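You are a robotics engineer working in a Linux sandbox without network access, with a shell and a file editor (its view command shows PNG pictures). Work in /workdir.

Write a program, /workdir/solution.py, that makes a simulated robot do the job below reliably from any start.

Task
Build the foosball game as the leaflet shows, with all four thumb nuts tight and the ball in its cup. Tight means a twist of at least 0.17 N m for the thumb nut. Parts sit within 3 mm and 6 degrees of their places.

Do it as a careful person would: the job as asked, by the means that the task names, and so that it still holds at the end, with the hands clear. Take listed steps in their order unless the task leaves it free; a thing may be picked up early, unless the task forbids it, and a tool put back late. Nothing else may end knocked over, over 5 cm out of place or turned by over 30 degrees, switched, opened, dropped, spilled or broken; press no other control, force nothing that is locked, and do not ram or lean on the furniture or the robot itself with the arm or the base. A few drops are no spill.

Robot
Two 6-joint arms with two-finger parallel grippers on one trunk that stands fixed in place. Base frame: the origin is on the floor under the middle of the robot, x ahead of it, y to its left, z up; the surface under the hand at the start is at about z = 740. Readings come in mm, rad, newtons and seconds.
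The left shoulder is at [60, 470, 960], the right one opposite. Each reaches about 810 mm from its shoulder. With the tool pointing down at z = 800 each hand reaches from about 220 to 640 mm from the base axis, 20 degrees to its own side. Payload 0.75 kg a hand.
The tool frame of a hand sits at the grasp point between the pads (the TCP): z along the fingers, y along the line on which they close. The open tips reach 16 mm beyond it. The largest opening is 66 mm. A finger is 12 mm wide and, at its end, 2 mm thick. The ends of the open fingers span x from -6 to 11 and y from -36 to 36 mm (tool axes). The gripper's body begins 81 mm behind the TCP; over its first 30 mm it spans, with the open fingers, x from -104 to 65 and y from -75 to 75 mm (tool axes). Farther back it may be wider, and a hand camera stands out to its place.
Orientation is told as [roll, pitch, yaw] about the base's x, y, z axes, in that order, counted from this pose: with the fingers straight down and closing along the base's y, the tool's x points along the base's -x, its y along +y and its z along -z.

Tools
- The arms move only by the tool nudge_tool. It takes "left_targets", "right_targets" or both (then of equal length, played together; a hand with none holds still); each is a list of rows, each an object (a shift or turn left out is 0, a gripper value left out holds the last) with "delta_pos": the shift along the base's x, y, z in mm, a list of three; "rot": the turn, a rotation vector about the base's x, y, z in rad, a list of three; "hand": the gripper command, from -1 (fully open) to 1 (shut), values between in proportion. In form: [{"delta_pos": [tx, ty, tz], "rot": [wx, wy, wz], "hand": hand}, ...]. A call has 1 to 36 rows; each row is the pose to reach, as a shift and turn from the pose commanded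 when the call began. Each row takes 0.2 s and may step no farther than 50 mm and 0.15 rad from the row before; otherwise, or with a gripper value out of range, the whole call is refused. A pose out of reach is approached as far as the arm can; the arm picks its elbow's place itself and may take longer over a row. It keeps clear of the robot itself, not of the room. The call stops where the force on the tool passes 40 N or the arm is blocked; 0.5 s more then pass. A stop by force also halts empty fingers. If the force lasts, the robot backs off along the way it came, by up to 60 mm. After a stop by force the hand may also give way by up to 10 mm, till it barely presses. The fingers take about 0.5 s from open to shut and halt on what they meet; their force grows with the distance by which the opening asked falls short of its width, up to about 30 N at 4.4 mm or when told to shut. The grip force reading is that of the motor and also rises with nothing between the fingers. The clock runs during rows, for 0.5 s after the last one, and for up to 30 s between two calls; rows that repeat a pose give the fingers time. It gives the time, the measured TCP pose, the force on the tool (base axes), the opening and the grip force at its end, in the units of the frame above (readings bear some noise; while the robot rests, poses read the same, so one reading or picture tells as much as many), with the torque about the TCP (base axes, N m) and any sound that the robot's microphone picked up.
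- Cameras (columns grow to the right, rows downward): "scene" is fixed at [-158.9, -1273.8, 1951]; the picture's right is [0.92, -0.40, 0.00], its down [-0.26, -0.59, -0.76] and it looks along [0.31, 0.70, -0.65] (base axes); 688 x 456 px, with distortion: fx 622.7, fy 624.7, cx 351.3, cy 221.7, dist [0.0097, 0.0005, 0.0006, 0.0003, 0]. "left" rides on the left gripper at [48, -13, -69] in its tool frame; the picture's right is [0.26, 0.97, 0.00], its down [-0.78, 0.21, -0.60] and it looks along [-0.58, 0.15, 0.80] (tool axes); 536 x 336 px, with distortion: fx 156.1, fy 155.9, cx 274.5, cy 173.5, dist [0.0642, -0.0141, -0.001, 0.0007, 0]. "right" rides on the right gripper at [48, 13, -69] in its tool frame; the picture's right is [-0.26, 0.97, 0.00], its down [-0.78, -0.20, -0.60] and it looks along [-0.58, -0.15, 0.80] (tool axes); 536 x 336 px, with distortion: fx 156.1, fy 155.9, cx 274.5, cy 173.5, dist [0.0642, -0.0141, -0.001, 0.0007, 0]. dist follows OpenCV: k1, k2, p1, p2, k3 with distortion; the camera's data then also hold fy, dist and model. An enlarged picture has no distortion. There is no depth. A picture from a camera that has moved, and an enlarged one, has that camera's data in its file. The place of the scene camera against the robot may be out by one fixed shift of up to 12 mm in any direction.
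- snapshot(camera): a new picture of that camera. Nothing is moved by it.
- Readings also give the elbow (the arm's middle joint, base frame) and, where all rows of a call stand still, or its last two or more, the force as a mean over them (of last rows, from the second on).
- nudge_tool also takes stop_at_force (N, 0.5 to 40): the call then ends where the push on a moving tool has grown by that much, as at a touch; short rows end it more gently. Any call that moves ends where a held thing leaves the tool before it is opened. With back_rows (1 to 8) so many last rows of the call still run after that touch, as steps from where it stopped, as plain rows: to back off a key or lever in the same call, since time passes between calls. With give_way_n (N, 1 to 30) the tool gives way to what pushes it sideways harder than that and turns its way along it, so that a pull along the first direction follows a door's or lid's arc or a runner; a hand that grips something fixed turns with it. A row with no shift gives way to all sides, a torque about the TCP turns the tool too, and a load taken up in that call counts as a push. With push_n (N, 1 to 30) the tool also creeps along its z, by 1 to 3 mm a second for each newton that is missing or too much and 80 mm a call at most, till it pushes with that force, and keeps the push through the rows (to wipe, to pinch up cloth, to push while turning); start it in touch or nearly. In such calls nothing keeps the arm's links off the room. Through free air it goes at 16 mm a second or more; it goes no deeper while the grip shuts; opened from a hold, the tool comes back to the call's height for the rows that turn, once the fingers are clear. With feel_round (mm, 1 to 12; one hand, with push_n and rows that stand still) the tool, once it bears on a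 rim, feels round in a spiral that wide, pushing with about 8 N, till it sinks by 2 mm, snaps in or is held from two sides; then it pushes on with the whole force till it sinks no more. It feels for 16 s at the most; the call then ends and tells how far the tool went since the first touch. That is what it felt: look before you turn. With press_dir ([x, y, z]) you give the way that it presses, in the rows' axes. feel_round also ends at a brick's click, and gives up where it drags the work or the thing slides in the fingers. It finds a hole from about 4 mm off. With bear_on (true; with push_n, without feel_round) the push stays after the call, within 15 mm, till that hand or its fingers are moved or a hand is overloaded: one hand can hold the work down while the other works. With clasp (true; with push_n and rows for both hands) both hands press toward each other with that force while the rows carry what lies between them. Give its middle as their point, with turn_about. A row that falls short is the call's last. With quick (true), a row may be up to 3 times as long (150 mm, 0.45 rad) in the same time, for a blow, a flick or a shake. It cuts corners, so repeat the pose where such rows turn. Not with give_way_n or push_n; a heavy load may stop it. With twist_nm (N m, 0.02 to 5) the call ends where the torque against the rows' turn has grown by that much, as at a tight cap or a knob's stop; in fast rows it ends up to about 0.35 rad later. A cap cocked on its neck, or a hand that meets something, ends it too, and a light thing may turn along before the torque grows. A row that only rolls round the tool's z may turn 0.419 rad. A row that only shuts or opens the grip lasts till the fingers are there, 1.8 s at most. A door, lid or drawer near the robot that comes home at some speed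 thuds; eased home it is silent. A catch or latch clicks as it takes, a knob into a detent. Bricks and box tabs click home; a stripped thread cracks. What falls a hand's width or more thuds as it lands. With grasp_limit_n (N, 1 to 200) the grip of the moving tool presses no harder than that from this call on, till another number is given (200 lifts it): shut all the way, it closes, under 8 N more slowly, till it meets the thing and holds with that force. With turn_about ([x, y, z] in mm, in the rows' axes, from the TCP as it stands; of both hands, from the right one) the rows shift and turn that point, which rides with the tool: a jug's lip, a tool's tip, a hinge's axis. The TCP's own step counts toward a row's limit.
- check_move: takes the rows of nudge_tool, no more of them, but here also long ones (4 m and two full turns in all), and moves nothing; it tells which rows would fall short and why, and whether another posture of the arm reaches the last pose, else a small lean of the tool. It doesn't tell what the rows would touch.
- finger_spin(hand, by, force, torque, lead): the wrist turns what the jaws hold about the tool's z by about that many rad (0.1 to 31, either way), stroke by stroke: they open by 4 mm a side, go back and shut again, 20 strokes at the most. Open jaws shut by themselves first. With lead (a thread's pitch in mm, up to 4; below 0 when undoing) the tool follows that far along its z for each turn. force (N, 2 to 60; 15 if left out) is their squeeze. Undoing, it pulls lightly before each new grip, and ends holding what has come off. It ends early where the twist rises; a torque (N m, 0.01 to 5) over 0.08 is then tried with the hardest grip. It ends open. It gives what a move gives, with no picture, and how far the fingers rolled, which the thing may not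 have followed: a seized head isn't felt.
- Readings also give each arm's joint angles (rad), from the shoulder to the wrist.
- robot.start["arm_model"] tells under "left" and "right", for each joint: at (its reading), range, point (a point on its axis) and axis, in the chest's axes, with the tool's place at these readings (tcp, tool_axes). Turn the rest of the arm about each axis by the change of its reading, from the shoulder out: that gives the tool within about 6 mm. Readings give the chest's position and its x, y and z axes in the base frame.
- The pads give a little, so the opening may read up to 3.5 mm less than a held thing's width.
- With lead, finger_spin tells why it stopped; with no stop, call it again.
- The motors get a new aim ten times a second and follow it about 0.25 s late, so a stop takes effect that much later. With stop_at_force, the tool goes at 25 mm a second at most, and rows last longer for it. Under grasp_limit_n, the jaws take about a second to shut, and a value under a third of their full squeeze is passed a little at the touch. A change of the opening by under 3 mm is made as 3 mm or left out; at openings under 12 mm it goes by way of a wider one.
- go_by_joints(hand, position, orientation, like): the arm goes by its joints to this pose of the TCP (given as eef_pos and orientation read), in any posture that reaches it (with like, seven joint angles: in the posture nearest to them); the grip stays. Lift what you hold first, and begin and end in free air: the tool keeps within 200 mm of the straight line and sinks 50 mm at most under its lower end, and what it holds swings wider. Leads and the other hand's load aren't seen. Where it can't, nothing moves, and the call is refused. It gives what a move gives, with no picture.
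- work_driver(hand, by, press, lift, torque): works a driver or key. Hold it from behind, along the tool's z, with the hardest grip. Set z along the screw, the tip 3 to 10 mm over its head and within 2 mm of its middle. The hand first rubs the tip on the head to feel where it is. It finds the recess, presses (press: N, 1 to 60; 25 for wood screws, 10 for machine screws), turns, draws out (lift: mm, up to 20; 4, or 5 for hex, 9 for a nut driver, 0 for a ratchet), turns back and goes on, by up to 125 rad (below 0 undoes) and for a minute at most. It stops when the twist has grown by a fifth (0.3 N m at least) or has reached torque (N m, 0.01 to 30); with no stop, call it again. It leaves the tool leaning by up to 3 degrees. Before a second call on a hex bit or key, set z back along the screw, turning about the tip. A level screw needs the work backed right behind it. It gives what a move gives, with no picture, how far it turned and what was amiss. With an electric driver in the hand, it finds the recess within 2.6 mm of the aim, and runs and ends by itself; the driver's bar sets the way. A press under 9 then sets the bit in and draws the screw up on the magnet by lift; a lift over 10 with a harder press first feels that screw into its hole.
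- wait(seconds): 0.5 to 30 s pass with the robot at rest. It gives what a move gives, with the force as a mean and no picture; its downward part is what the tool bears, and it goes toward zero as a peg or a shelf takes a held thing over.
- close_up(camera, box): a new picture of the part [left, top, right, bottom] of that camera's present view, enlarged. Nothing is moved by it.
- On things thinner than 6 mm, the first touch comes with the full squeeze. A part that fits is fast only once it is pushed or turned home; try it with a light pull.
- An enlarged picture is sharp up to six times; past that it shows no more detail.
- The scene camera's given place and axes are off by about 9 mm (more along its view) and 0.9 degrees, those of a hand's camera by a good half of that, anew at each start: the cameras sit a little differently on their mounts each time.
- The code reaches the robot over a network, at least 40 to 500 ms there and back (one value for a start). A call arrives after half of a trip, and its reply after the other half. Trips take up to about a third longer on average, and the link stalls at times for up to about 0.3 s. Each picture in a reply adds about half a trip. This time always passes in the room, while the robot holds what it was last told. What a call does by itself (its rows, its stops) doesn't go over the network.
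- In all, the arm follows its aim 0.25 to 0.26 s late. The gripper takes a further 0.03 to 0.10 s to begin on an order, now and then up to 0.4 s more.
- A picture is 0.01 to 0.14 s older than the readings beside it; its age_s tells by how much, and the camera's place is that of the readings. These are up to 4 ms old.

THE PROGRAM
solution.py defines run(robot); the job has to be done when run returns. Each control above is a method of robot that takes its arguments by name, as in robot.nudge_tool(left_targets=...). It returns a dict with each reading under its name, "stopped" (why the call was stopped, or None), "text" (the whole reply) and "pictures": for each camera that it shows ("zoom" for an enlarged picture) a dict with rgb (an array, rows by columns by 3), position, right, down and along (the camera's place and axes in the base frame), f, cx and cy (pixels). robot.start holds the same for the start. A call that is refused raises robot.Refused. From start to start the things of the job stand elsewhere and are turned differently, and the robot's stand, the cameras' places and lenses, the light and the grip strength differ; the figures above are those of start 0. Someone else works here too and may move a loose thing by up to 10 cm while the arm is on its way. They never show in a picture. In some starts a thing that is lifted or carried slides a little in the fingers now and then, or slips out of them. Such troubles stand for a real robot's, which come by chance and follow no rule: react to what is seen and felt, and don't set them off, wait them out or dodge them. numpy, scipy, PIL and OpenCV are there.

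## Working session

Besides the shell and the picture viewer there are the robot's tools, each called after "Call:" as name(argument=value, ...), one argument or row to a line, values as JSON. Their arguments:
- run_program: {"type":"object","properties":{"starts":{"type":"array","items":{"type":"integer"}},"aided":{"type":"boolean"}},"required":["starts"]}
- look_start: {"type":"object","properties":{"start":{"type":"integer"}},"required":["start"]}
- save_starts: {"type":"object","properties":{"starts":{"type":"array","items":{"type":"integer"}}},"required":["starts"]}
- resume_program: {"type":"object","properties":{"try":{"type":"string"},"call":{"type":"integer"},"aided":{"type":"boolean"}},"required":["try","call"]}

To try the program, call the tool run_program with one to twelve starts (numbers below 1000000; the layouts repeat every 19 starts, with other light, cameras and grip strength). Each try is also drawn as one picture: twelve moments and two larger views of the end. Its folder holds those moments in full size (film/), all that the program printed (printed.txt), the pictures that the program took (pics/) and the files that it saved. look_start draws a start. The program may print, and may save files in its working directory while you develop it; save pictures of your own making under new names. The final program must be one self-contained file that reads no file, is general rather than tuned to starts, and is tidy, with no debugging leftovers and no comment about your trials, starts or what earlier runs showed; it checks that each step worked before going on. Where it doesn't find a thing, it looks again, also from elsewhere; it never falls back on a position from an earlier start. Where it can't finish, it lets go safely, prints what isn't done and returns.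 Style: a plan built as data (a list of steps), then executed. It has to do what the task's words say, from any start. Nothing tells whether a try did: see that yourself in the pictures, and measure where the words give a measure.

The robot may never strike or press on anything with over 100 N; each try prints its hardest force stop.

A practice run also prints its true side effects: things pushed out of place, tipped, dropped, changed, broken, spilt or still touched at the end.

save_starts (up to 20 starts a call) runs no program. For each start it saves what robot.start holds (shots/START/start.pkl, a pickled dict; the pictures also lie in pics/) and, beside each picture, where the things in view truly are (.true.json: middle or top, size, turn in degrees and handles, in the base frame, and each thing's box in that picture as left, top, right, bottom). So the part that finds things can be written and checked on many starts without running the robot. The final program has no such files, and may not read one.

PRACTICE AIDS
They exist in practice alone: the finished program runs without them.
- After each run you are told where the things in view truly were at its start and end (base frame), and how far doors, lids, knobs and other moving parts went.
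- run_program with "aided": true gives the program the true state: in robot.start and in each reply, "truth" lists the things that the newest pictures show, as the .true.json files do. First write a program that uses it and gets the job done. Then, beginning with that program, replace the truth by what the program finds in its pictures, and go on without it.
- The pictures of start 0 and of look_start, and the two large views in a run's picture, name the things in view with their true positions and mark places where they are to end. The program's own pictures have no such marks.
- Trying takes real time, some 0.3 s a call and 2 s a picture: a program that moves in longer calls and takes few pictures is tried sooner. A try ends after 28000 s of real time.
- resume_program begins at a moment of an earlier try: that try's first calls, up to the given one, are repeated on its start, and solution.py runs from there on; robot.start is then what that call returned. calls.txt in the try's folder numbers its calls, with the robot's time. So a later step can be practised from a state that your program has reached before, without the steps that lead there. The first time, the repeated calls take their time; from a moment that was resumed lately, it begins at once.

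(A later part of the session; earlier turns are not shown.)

View /tmp/m.png

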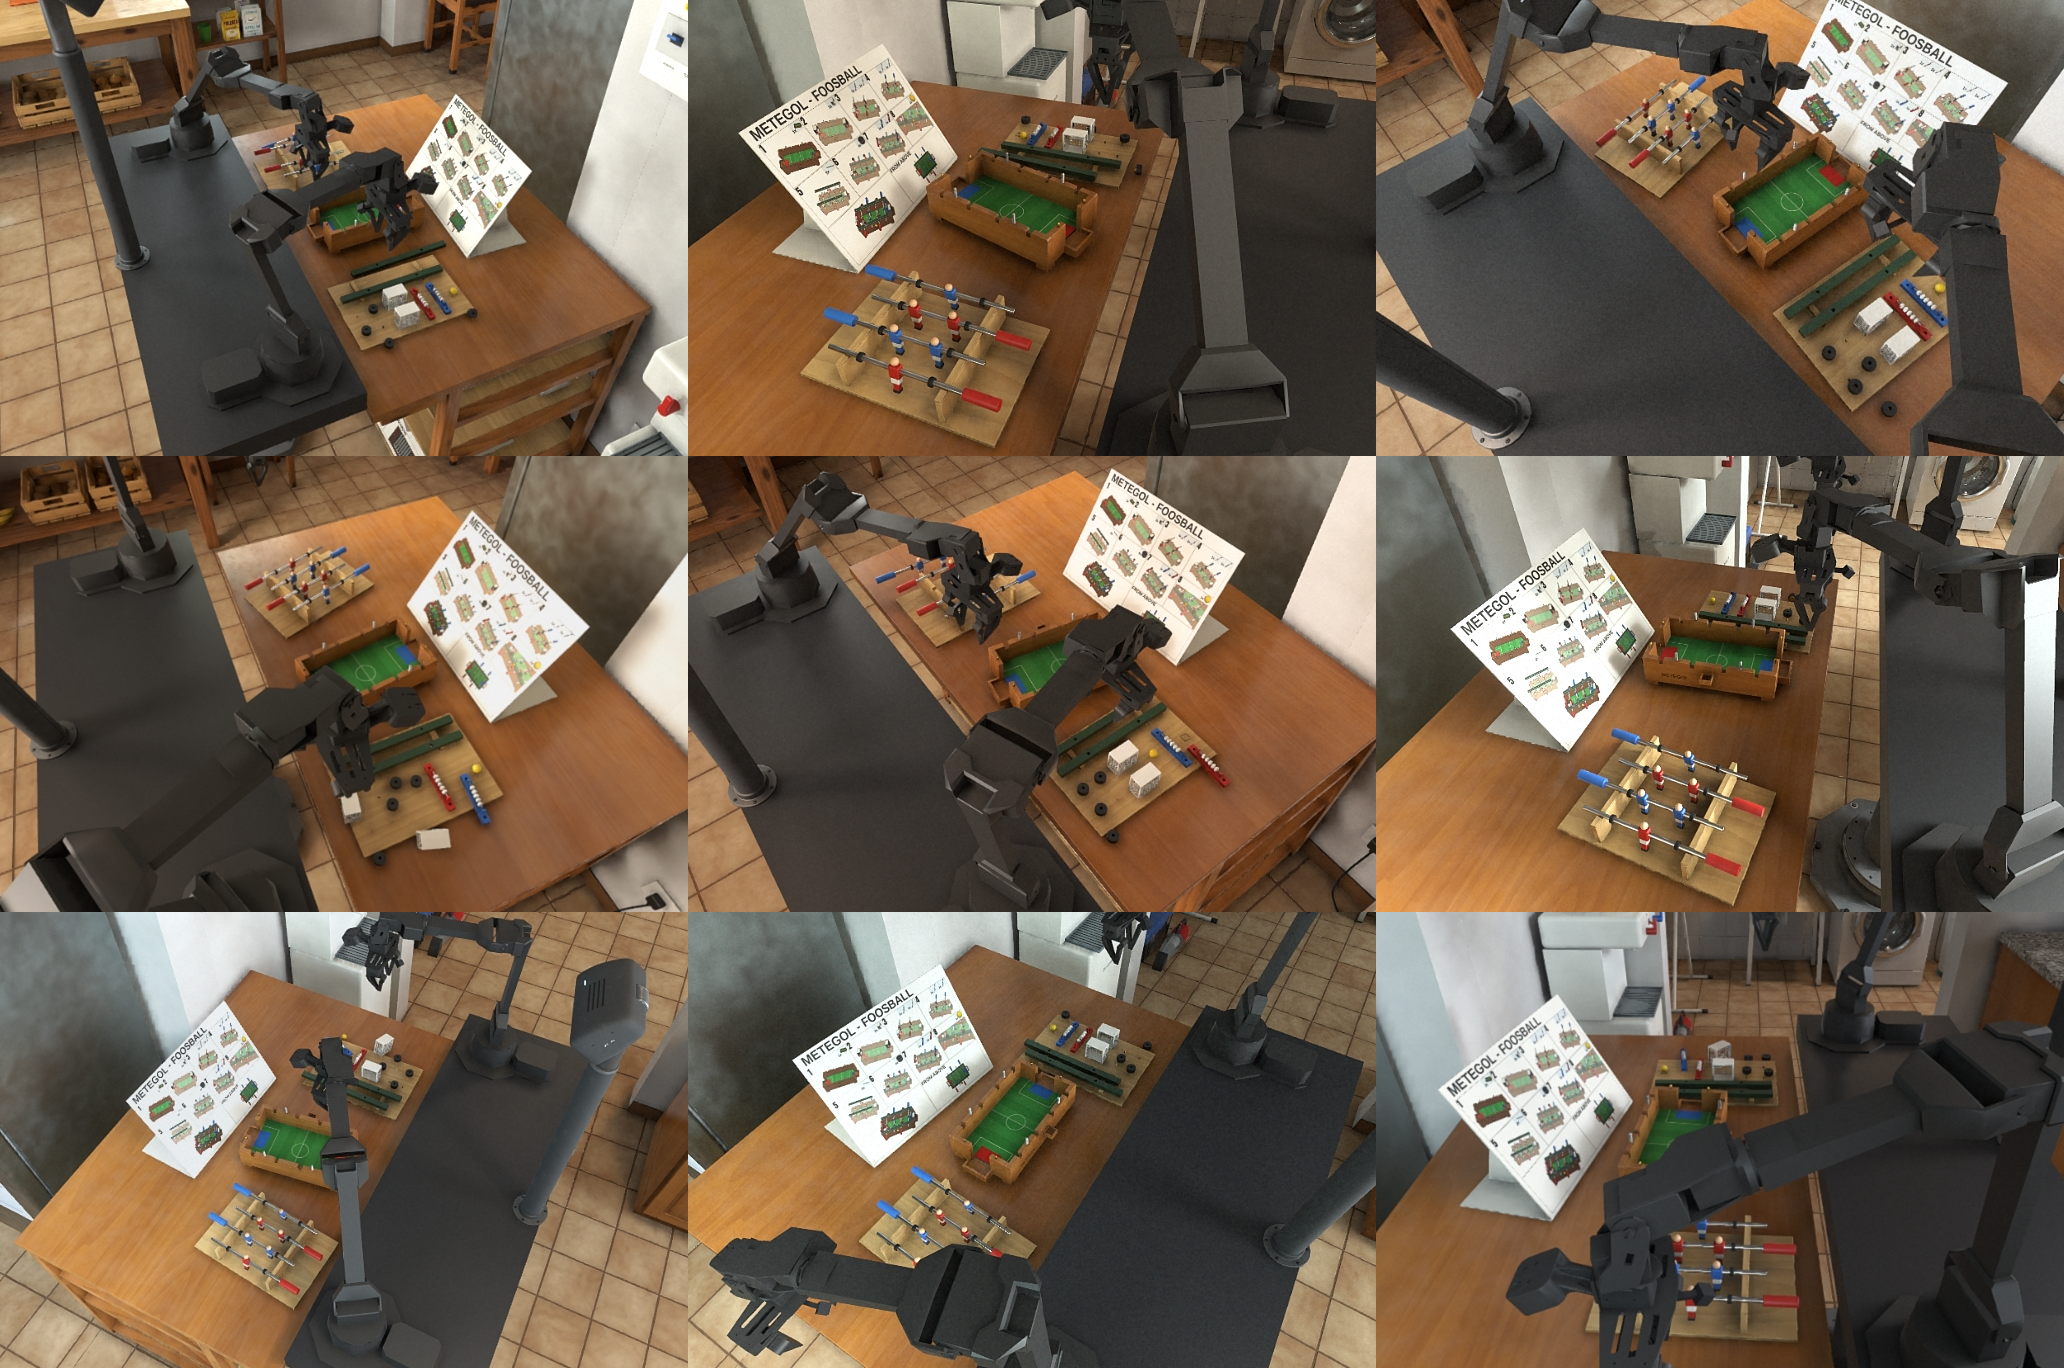

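```bash
cd /workdir; cat > solution.py <<'EOF'
def run(robot):
    print([a for a in dir(robot) if not a.startswith('_')])
    for box in ([40,35,280,275],[60,100,180,190],[130,55,250,145],[90,160,210,250],[160,100,280,190],[230,140,410,275],[100,250,370,450],[300,100,470,200]):
        r=robot.close_up(camera='scene',box=box)
        print(r['text'])
        print({k:(v if k!='rgb' else v.shape) for k,v in r['pictures']['zoom'].items()})
EOF
```

```text
(no output)
```

Call:
run_program(
  starts=[1],
  aided=true,
)

```text
start 1: the program ran to its end; ended at 3 s after 8 calls; force stops 0; side effects: none; picture: runs/002_start1/film.png
truly, at the start (base frame, mm): foosball cabinet middle [466.0, 2.0, 791.0], turned -16.0 degrees; red keeper rod middle [447.0, 439.0, 787.0], turned -92.0 degrees; blue forward rod middle [492.0, 384.0, 787.0], turned 88.0 degrees; red forward rod middle [444.0, 334.0, 787.0], turned -92.0 degrees; blue keeper rod middle [489.0, 279.0, 787.0], turned 88.0 degrees; side rail middle [490.0, -183.0, 762.0], turned -4.0 degrees; goal middle [428.0, -290.0, 773.0], turned -90.0 degrees; red score bar middle [492.0, -323.0, 760.0], turned 0.0 degrees; side rail middle [450.0, -237.0, 762.0], turned 0.0 degrees; goal middle [428.0, -356.0, 773.0], turned -90.0 degrees; blue score bar middle [538.0, -323.0, 760.0], turned 0.0 degrees; yellow ball middle [568.0, -306.0, 757.0], turned 86.0 degrees; thumb nut middle [322.0, -371.0, 756.0], turned 109.0 degrees; thumb nut middle [592.0, -385.0, 756.0], turned 148.0 degrees; thumb nut middle [263.0, -248.0, 751.0], turned 100.0 degrees; thumb nut middle [416.0, -404.0, 748.0], turned 68.0 degrees
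truly, at the end (base frame, mm): foosball cabinet middle [466.0, 2.0, 791.0], turned -16.0 degrees; red keeper rod middle [447.0, 439.0, 787.0], turned -92.0 degrees; blue forward rod middle [492.0, 384.0, 787.0], turned 88.0 degrees; red forward rod middle [444.0, 334.0, 787.0], turned -92.0 degrees; blue keeper rod middle [489.0, 279.0, 787.0], turned 88.0 degrees; side rail middle [490.0, -183.0, 762.0], turned -4.0 degrees; goal middle [428.0, -290.0, 773.0], turned -90.0 degrees; red score bar middle [492.0, -323.0, 760.0], turned 0.0 degrees; side rail middle [450.0, -237.0, 762.0], turned 0.0 degrees; goal middle [428.0, -356.0, 773.0], turned -90.0 degrees; blue score bar middle [538.0, -323.0, 760.0], turned 0.0 degrees; yellow ball middle [568.0, -306.0, 757.0], turned 86.0 degrees; thumb nut middle [322.0, -371.0, 756.0], turned 109.0 degrees; thumb nut middle [592.0, -385.0, 756.0], turned 148.0 degrees; thumb nut middle [263.0, -248.0, 751.0], turned 100.0 degrees; thumb nut middle [416.0, -404.0, 748.0], turned 68.0 degrees
['Refused', 'start']
1.89 times; it has an f, cx and cy of its own
{'position': array([ 118.4,  782.8, 1409.3]), 'right': array([-0.9361, -0.3517,  0.    ]), 'down': array([-0.2172,  0.5781, -0.7865]), 'along': array([ 0.2766, -0.7363, -0.6175]), 'f': 979.8, 'cx': 671.6, 'cy': 351.8, 'age_s': 0.098, 'rgb': (452, 688, 3)}
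5.05 times; it has an f, cx and cy of its own
{'position': array([ 118.4,  782.8, 1409.3]), 'right': array([-0.9361, -0.3517,  0.    ]), 'down': array([-0.2172,  0.5781, -0.7865]), 'along': array([ 0.2766, -0.7363, -0.6175]), 'f': 2614.7, 'cx': 1509.7, 'cy': 611.9, 'age_s': 0.105, 'rgb': (452, 688, 3)}
5.05 times; it has an f, cx and cy of its own
{'position': array([ 118.4,  782.8, 1409.3]), 'right': array([-0.9361, -0.3517,  0.    ]), 'down': array([-0.2172,  0.5781, -0.7865]), 'along': array([ 0.2766, -0.7363, -0.6175]), 'f': 2612.3, 'cx': 1156.8, 'cy': 837.8, 'age_s': 0.085, 'rgb': (452, 688, 3)}
5.05 times; it has an f, cx and cy of its own
{'position': array([ 118.4,  782.8, 1409.3]), 'right': array([-0.9361, -0.3517,  0.    ]), 'down': array([-0.2172,  0.5781, -0.7865]), 'along': array([ 0.2766, -0.7363, -0.6175]), 'f': 2612.3, 'cx': 1358.1, 'cy': 310.0, 'age_s': 0.103, 'rgb': (452, 688, 3)}
5.05 times; it has an f, cx and cy of its own
{'position': array([ 118.4,  782.8, 1409.3]), 'right': array([-0.9361, -0.3517,  0.    ]), 'down': array([-0.2172,  0.5781, -0.7865]), 'along': array([ 0.2766, -0.7363, -0.6175]), 'f': 2612.3, 'cx': 1005.9, 'cy': 611.8, 'age_s': 0.1, 'rgb': (452, 688, 3)}
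3.36 times; it has an f, cx and cy of its own
{'position': array([ 118.4,  782.8, 1409.3]), 'right': array([-0.9361, -0.3517,  0.    ]), 'down': array([-0.2172,  0.5781, -0.7865]), 'along': array([ 0.2766, -0.7363, -0.6175]), 'f': 1741.0, 'cx': 449.2, 'cy': 273.7, 'age_s': 0.097, 'rgb': (452, 688, 3)}
2.27 times; it has an f, cx and cy of its own
{'position': array([ 118.4,  782.8, 1409.3]), 'right': array([-0.9361, -0.3517,  0.    ]), 'down': array([-0.2172,  0.5781, -0.7865]), 'along': array([ 0.2766, -0.7363, -0.6175]), 'f': 1177.7, 'cx': 607.9, 'cy': -64.0, 'age_s': 0.08, 'rgb': (452, 688, 3)}
4.05 times; it has an f, cx and cy of its own
{'position': array([ 118.4,  782.8, 1409.3]), 'right': array([-0.9361, -0.3517,  0.    ]), 'down': array([-0.2172,  0.5781, -0.7865]), 'along': array([ 0.2766, -0.7363, -0.6175]), 'f': 2096.3, 'cx': 207.5, 'cy': 515.3, 'age_s': 0.107, 'rgb': (452, 688, 3)}
```

```bash
cd /workdir; ls -R runs | head -60; cat runs/002_start1/calls.txt; python3 -c "
from PIL import Image
import glob
fs=sorted(glob.glob('runs/002_start1/pics/*zoom*.png'))
print(fs)
W,H=688,452
im=Image.new('RGB',(W*2,H*2))
for s,f in enumerate(fs[1:5]):
    im.paste(Image.open(f),((s%2)*W,(s//2)*H))
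im.save('/tmp/m.png')
im=Image.new('RGB',(W*2,H*2))
for s,f in enumerate(fs[5:]+fs[:1]):
    im.paste(Image.open(f),((s%2)*W,(s//2)*H))
im.save('/tmp/m2.png')
"
```

```text
runs:
002_start1

runs/002_start1:
calls.txt
film
film.png
pics
printed.txt
solution.py

runs/002_start1/film:
00_0s.png
01_0s.png
02_0s.png
03_0s.png
04_0s.png
05_0s.png
06_3s.png
07_3s.png
08_3s.png
09_3s.png
10_3s.png
11_3s.png

runs/002_start1/pics:
000_left.json
000_left.png
000_right.json
000_right.png
000_scene.json
000_scene.png
001_zoom.json
001_zoom.png
002_zoom.json
002_zoom.png
003_zoom.json
003_zoom.png
004_zoom.json
004_zoom.png
005_zoom.json
005_zoom.png
006_zoom.json
006_zoom.png
007_zoom.json
007_zoom.png
008_zoom.json
008_zoom.png
1 0.1 s close_up
2 0.5 s close_up
3 0.9 s close_up
4 1.2 s close_up
5 1.5 s close_up
6 1.9 s close_up
7 2.2 s close_up
8 2.7 s close_up
['runs/002_start1/pics/001_zoom.png', 'runs/002_start1/pics/002_zoom.png', 'runs/002_start1/pics/003_zoom.png', 'runs/002_start1/pics/004_zoom.png', 'runs/002_start1/pics/005_zoom.png', 'runs/002_start1/pics/006_zoom.png', 'runs/002_start1/pics/007_zoom.png', 'runs/002_start1/pics/008_zoom.png']
```

View /tmp/m.png

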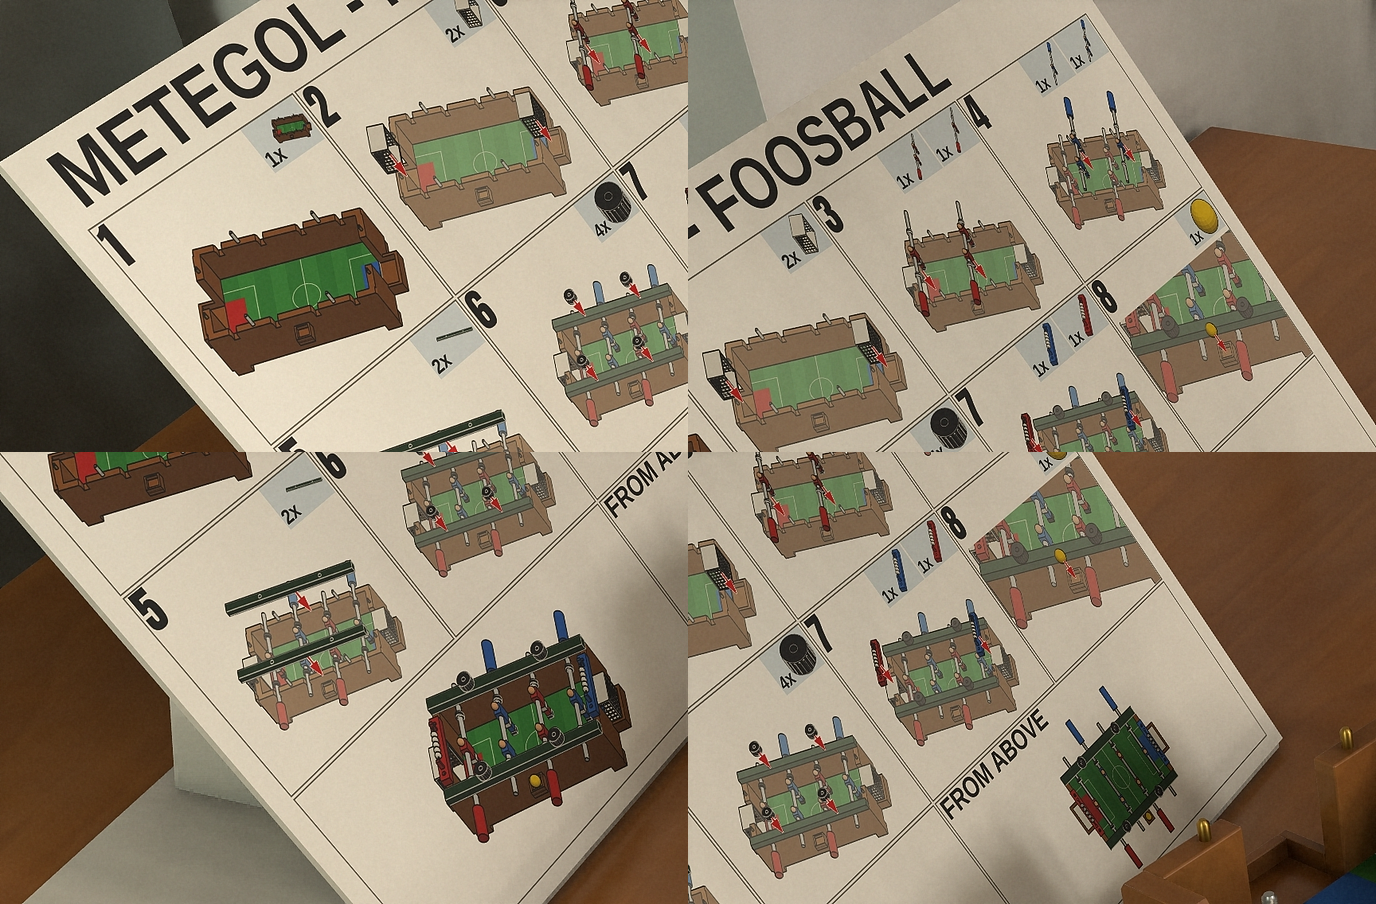

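View /tmp/m2.png

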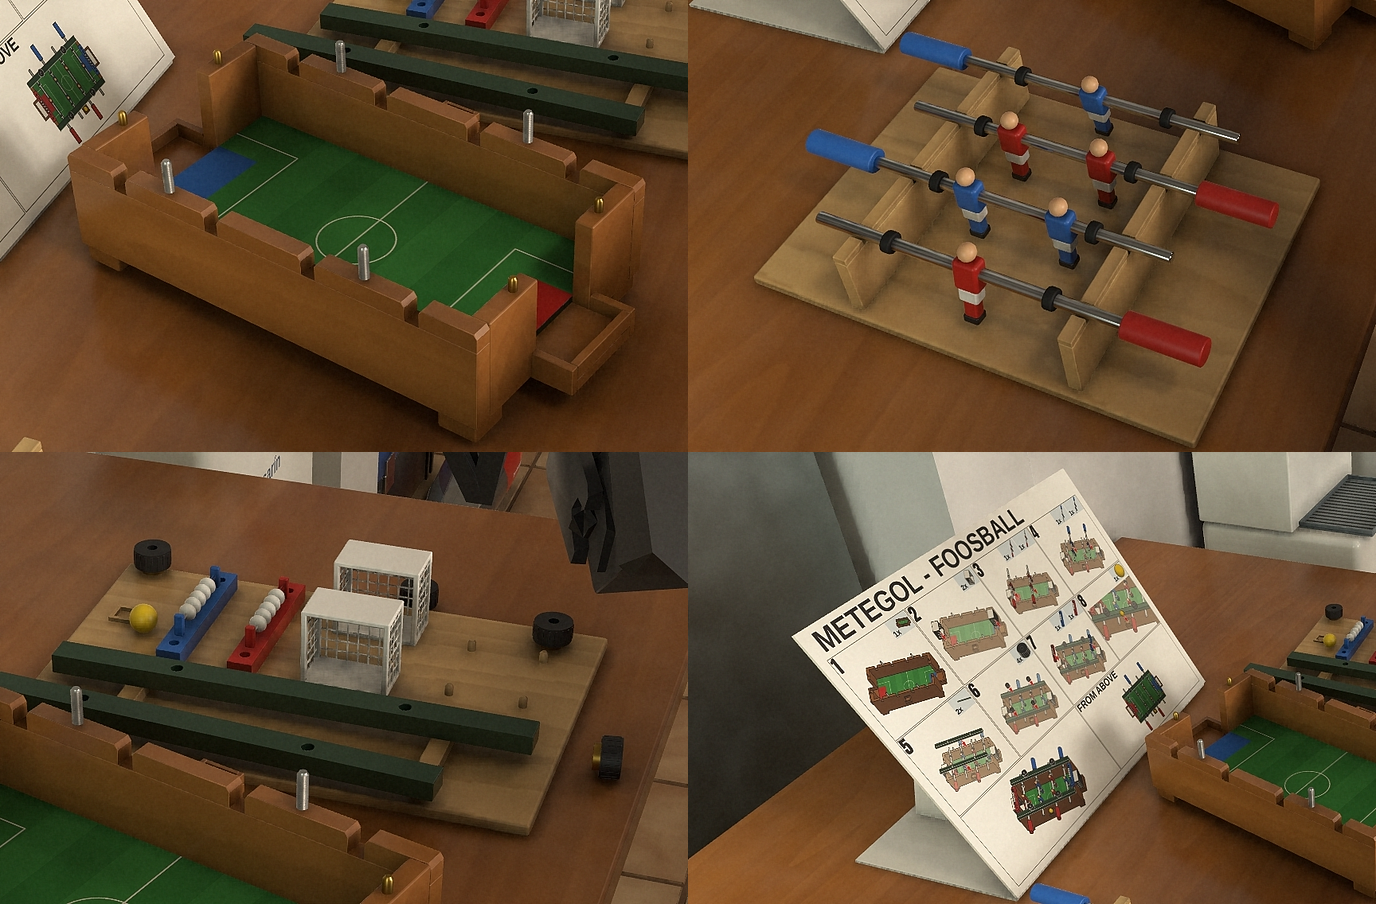

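```bash
cd /workdir; cat > solution.py <<'EOF'
import numpy as np, pickle, time, os
from scipy.spatial.transform import Rotation as Rot
R0=np.diag([-1.,1,-1])
def pose(r,h):
    return np.array(r[h+'_eef_pos']), Rot.from_euler('xyz',r[h+'_orientation']).as_matrix()@R0
class Arm:
    def __init__(s,robot,h):
        s.robot,s.h=robot,h
        s.p,s.R=pose(robot.start,h)
    def go(s,p,R=None,hand=None,hold=1,step=30,**kw):
        R=s.R if R is None else R
        d=np.array(p)-s.p; w=Rot.from_matrix(R@s.R.T).as_rotvec()
        n=int(max(np.linalg.norm(d)/step,np.linalg.norm(w)/0.12))+1
        rows=[{'delta_pos':list(d*(i+1)/n),'rot':list(w*(i+1)/n)} for i in range(n)]
        rows+= [dict(rows[-1]) for _ in range(hold)]
        if hand is not None:
            for q in rows:q['hand']=hand
        t=time.time()
        r=s.robot.nudge_tool(**{s.h+'_targets':rows},**kw)
        s.p,s.R=np.array(p,float),R
        pm,Rm=pose(r,s.h)
        print(s.h,'cmd',np.round(s.p,1),'err',np.round(pm-s.p,1),np.round(np.degrees(Rot.from_matrix(Rm@R.T).as_rotvec()),2),'F',r[s.h+'_ft_force'],r['stopped'],list(r['pictures']),'%.1f'%(time.time()-t),r['time_s'])
        return r
def E(r,p,y): return Rot.from_euler('xyz',[r,p,y],degrees=True).as_matrix()@R0
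def run(robot):
    print(os.getcwd(),os.cpu_count(),os.listdir('.'))
    import cv2,scipy; print(cv2.__version__,scipy.__version__,np.__version__)
    L,R=Arm(robot,'left'),Arm(robot,'right')
    print(robot.start['text'])
    L.go([400,380,980],E(0,0,0))
    r=R.go([430,-320,920],E(0,0,0))
    print(r['text']); print(r.keys()); print(r.get('truth'))
    t=time.time();r=robot.snapshot(camera='right');print(time.time()-t); print(r['text'],r.keys(),r.get('truth'))
    robot.snapshot(camera='left')
    t=time.time();r=robot.close_up(camera='right',box=[134,0,402,168]);print(time.time()-t,r['text'],r['pictures']['zoom']['rgb'].shape)
    for i in range(8): R.go(R.p+[0.5,0,0])
    for i in range(8): R.go(R.p+[-1,0,0])
    for i in range(6): R.go(R.p+[0,1,0])
    for i in range(8): R.go(R.p+[0,-1,0])
    for i in range(8): R.go(R.p+[0,0,1])
    for i in range(8): R.go(R.p+[0,0,-1])
    R.go([450,0,960],E(0,0,0))
    robot.snapshot(camera='right')
    robot.close_up(camera='right',box=[100,0,436,210])
    R.go(R.p,hand=1)
    robot.snapshot(camera='right')
    robot.snapshot(camera='scene')
EOF
```

```text
(no output)
```

Call:
run_program(
  starts=[1],
  aided=true,
)

```text
start 1: the program ran to its end; ended at 65 s after 57 calls; force stops 0; side effects: none; picture: runs/003_start1/film.png
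truly, at the start (base frame, mm): foosball cabinet middle [466.0, 2.0, 791.0], turned -16.0 degrees; red keeper rod middle [447.0, 439.0, 787.0], turned -92.0 degrees; blue forward rod middle [492.0, 384.0, 787.0], turned 88.0 degrees; red forward rod middle [444.0, 334.0, 787.0], turned -92.0 degrees; blue keeper rod middle [489.0, 279.0, 787.0], turned 88.0 degrees; side rail middle [490.0, -183.0, 762.0], turned -4.0 degrees; goal middle [428.0, -290.0, 773.0], turned -90.0 degrees; red score bar middle [492.0, -323.0, 760.0], turned 0.0 degrees; side rail middle [450.0, -237.0, 762.0], turned 0.0 degrees; goal middle [428.0, -356.0, 773.0], turned -90.0 degrees; blue score bar middle [538.0, -323.0, 760.0], turned 0.0 degrees; yellow ball middle [568.0, -306.0, 757.0], turned 86.0 degrees; thumb nut middle [322.0, -371.0, 756.0], turned 109.0 degrees; thumb nut middle [592.0, -385.0, 756.0], turned 148.0 degrees; thumb nut middle [263.0, -248.0, 751.0], turned 100.0 degrees; thumb nut middle [416.0, -404.0, 748.0], turned 68.0 degrees
truly, at the end (base frame, mm): foosball cabinet middle [466.0, 2.0, 791.0], turned -16.0 degrees; red keeper rod middle [447.0, 439.0, 787.0], turned -92.0 degrees; blue forward rod middle [492.0, 384.0, 787.0], turned 88.0 degrees; red forward rod middle [444.0, 334.0, 787.0], turned -92.0 degrees; blue keeper rod middle [489.0, 279.0, 787.0], turned 88.0 degrees; side rail middle [490.0, -183.0, 762.0], turned -4.0 degrees; goal middle [428.0, -290.0, 773.0], turned -90.0 degrees; red score bar middle [492.0, -323.0, 760.0], turned 0.0 degrees; side rail middle [450.0, -237.0, 762.0], turned 0.0 degrees; goal middle [428.0, -356.0, 773.0], turned -90.0 degrees; blue score bar middle [538.0, -323.0, 760.0], turned 0.0 degrees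; yellow ball middle [568.0, -306.0, 757.0], turned 86.0 degrees; thumb nut middle [322.0, -371.0, 756.0], turned 109.0 degrees; thumb nut middle [592.0, -385.0, 756.0], turned 148.0 degrees; thumb nut middle [263.0, -248.0, 751.0], turned 100.0 degrees; thumb nut middle [416.0, -404.0, 748.0], turned 68.0 degrees
.23] F [5.5, 3.0, -0.7] None [] 1.8 35.5
right cmd [ 426. -318.  920.] err [-1.5  1.  -3.5] [-0.29  0.52 -0.23] F [5.1, 3.0, -1.3] None [] 1.3 36.6
right cmd [ 426. -319.  920.] err [-1.3  1.  -3.8] [-0.29  0.52 -0.23] F [9.4, 4.9, -0.6] None [] 1.2 37.8
right cmd [ 426. -320.  920.] err [-1.1  1.2 -3.6] [-0.29  0.52 -0.23] F [9.3, 3.6, 0.4] None [] 1.3 39.0
right cmd [ 426. -321.  920.] err [-0.8  1.2 -3.6] [-0.29  0.52 -0.23] F [10.6, 3.7, -0.8] None [] 1.4 40.1
right cmd [ 426. -322.  920.] err [-0.5  1.2 -3.7] [-0.29  0.52 -0.23] F [10.0, 4.4, 1.0] None [] 1.7 41.3
right cmd [ 426. -322.  921.] err [-0.6  1.1 -4.7] [-0.29  0.52 -0.23] F [8.7, 3.9, -1.7] None [] 1.2 42.4
right cmd [ 426. -322.  922.] err [-0.8  1.  -5.6] [-0.29  0.52 -0.23] F [7.5, 4.1, -3.5] None [] 1.5 43.5
right cmd [ 426. -322.  923.] err [-1.5  0.7 -6.5] [-0.4   0.69 -0.23] F [7.5, 4.1, -4.4] None [] 1.5 44.7
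right cmd [ 426. -322.  924.] err [-2.   0.5 -7.1] [-0.51  0.92 -0.23] F [4.6, 2.6, -4.2] None [] 1.5 45.8
right cmd [ 426. -322.  925.] err [-2.6  0.1 -8. ] [-0.51  0.98 -0.22] F [3.1, 1.9, -6.9] None [] 1.8 47.0
right cmd [ 426. -322.  926.] err [-2.5  0.1 -8.7] [-0.51  0.98 -0.22] F [5.0, 2.6, -6.4] None [] 1.5 48.1
right cmd [ 426. -322.  927.] err [-3.  -0.2 -8.9] [-0.63  1.09 -0.17] F [3.7, 1.3, -6.7] None [] 1.5 49.3
right cmd [ 426. -322.  928.] err [-3.3 -0.3 -9.5] [-0.63  1.2  -0.17] F [2.3, 1.2, -7.0] None [] 1.5 50.4
right cmd [ 426. -322.  927.] err [-3.1 -0.2 -8.1] [-0.63  1.09 -0.17] F [3.7, 2.1, -5.2] None [] 1.6 51.5
right cmd [ 426. -322.  926.] err [-2.9 -0.2 -6.8] [-0.63  1.09 -0.17] F [4.1, 2.3, -3.1] None [] 2.0 52.7
right cmd [ 426. -322.  925.] err [-2.3  0.  -5.6] [-0.51  0.92 -0.23] F [5.1, 1.8, -1.7] None [] 1.6 53.9
right cmd [ 426. -322.  924.] err [-1.8  0.2 -4.5] [-0.4   0.69 -0.23] F [6.4, 2.8, -0.8] None [] 1.5 55.0
right cmd [ 426. -322.  923.] err [-1.2  0.4 -3.5] [-0.34  0.52 -0.17] F [8.4, 4.3, -1.1] None [] 1.4 56.1
right cmd [ 426. -322.  922.] err [-0.9  0.5 -2.6] [-0.34  0.4  -0.17] F [6.1, 3.1, 0.3] None [] 1.5 57.3
right cmd [ 426. -322.  921.] err [-0.7  0.6 -1.9] [-0.17  0.29 -0.17] F [7.6, 3.6, 1.4] None [] 1.8 58.4
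right cmd [ 426. -322.  920.] err [-0.7  0.6 -1. ] [-0.17  0.29 -0.17] F [7.5, 2.6, 1.6] None [] 1.4 59.6
right cmd [450.   0. 960.] err [ -4.1 -45.2  -9.2] [-0.52 -0.23  0.23] F [-7.4, -8.1, -1.2] None [] 3.2 62.3
right cmd [450.   0. 960.] err [ -4.  -45.4 -13.9] [-0.8   0.11  0.23] F [4.9, 5.4, 0.2] None [] 1.8 64.5
```

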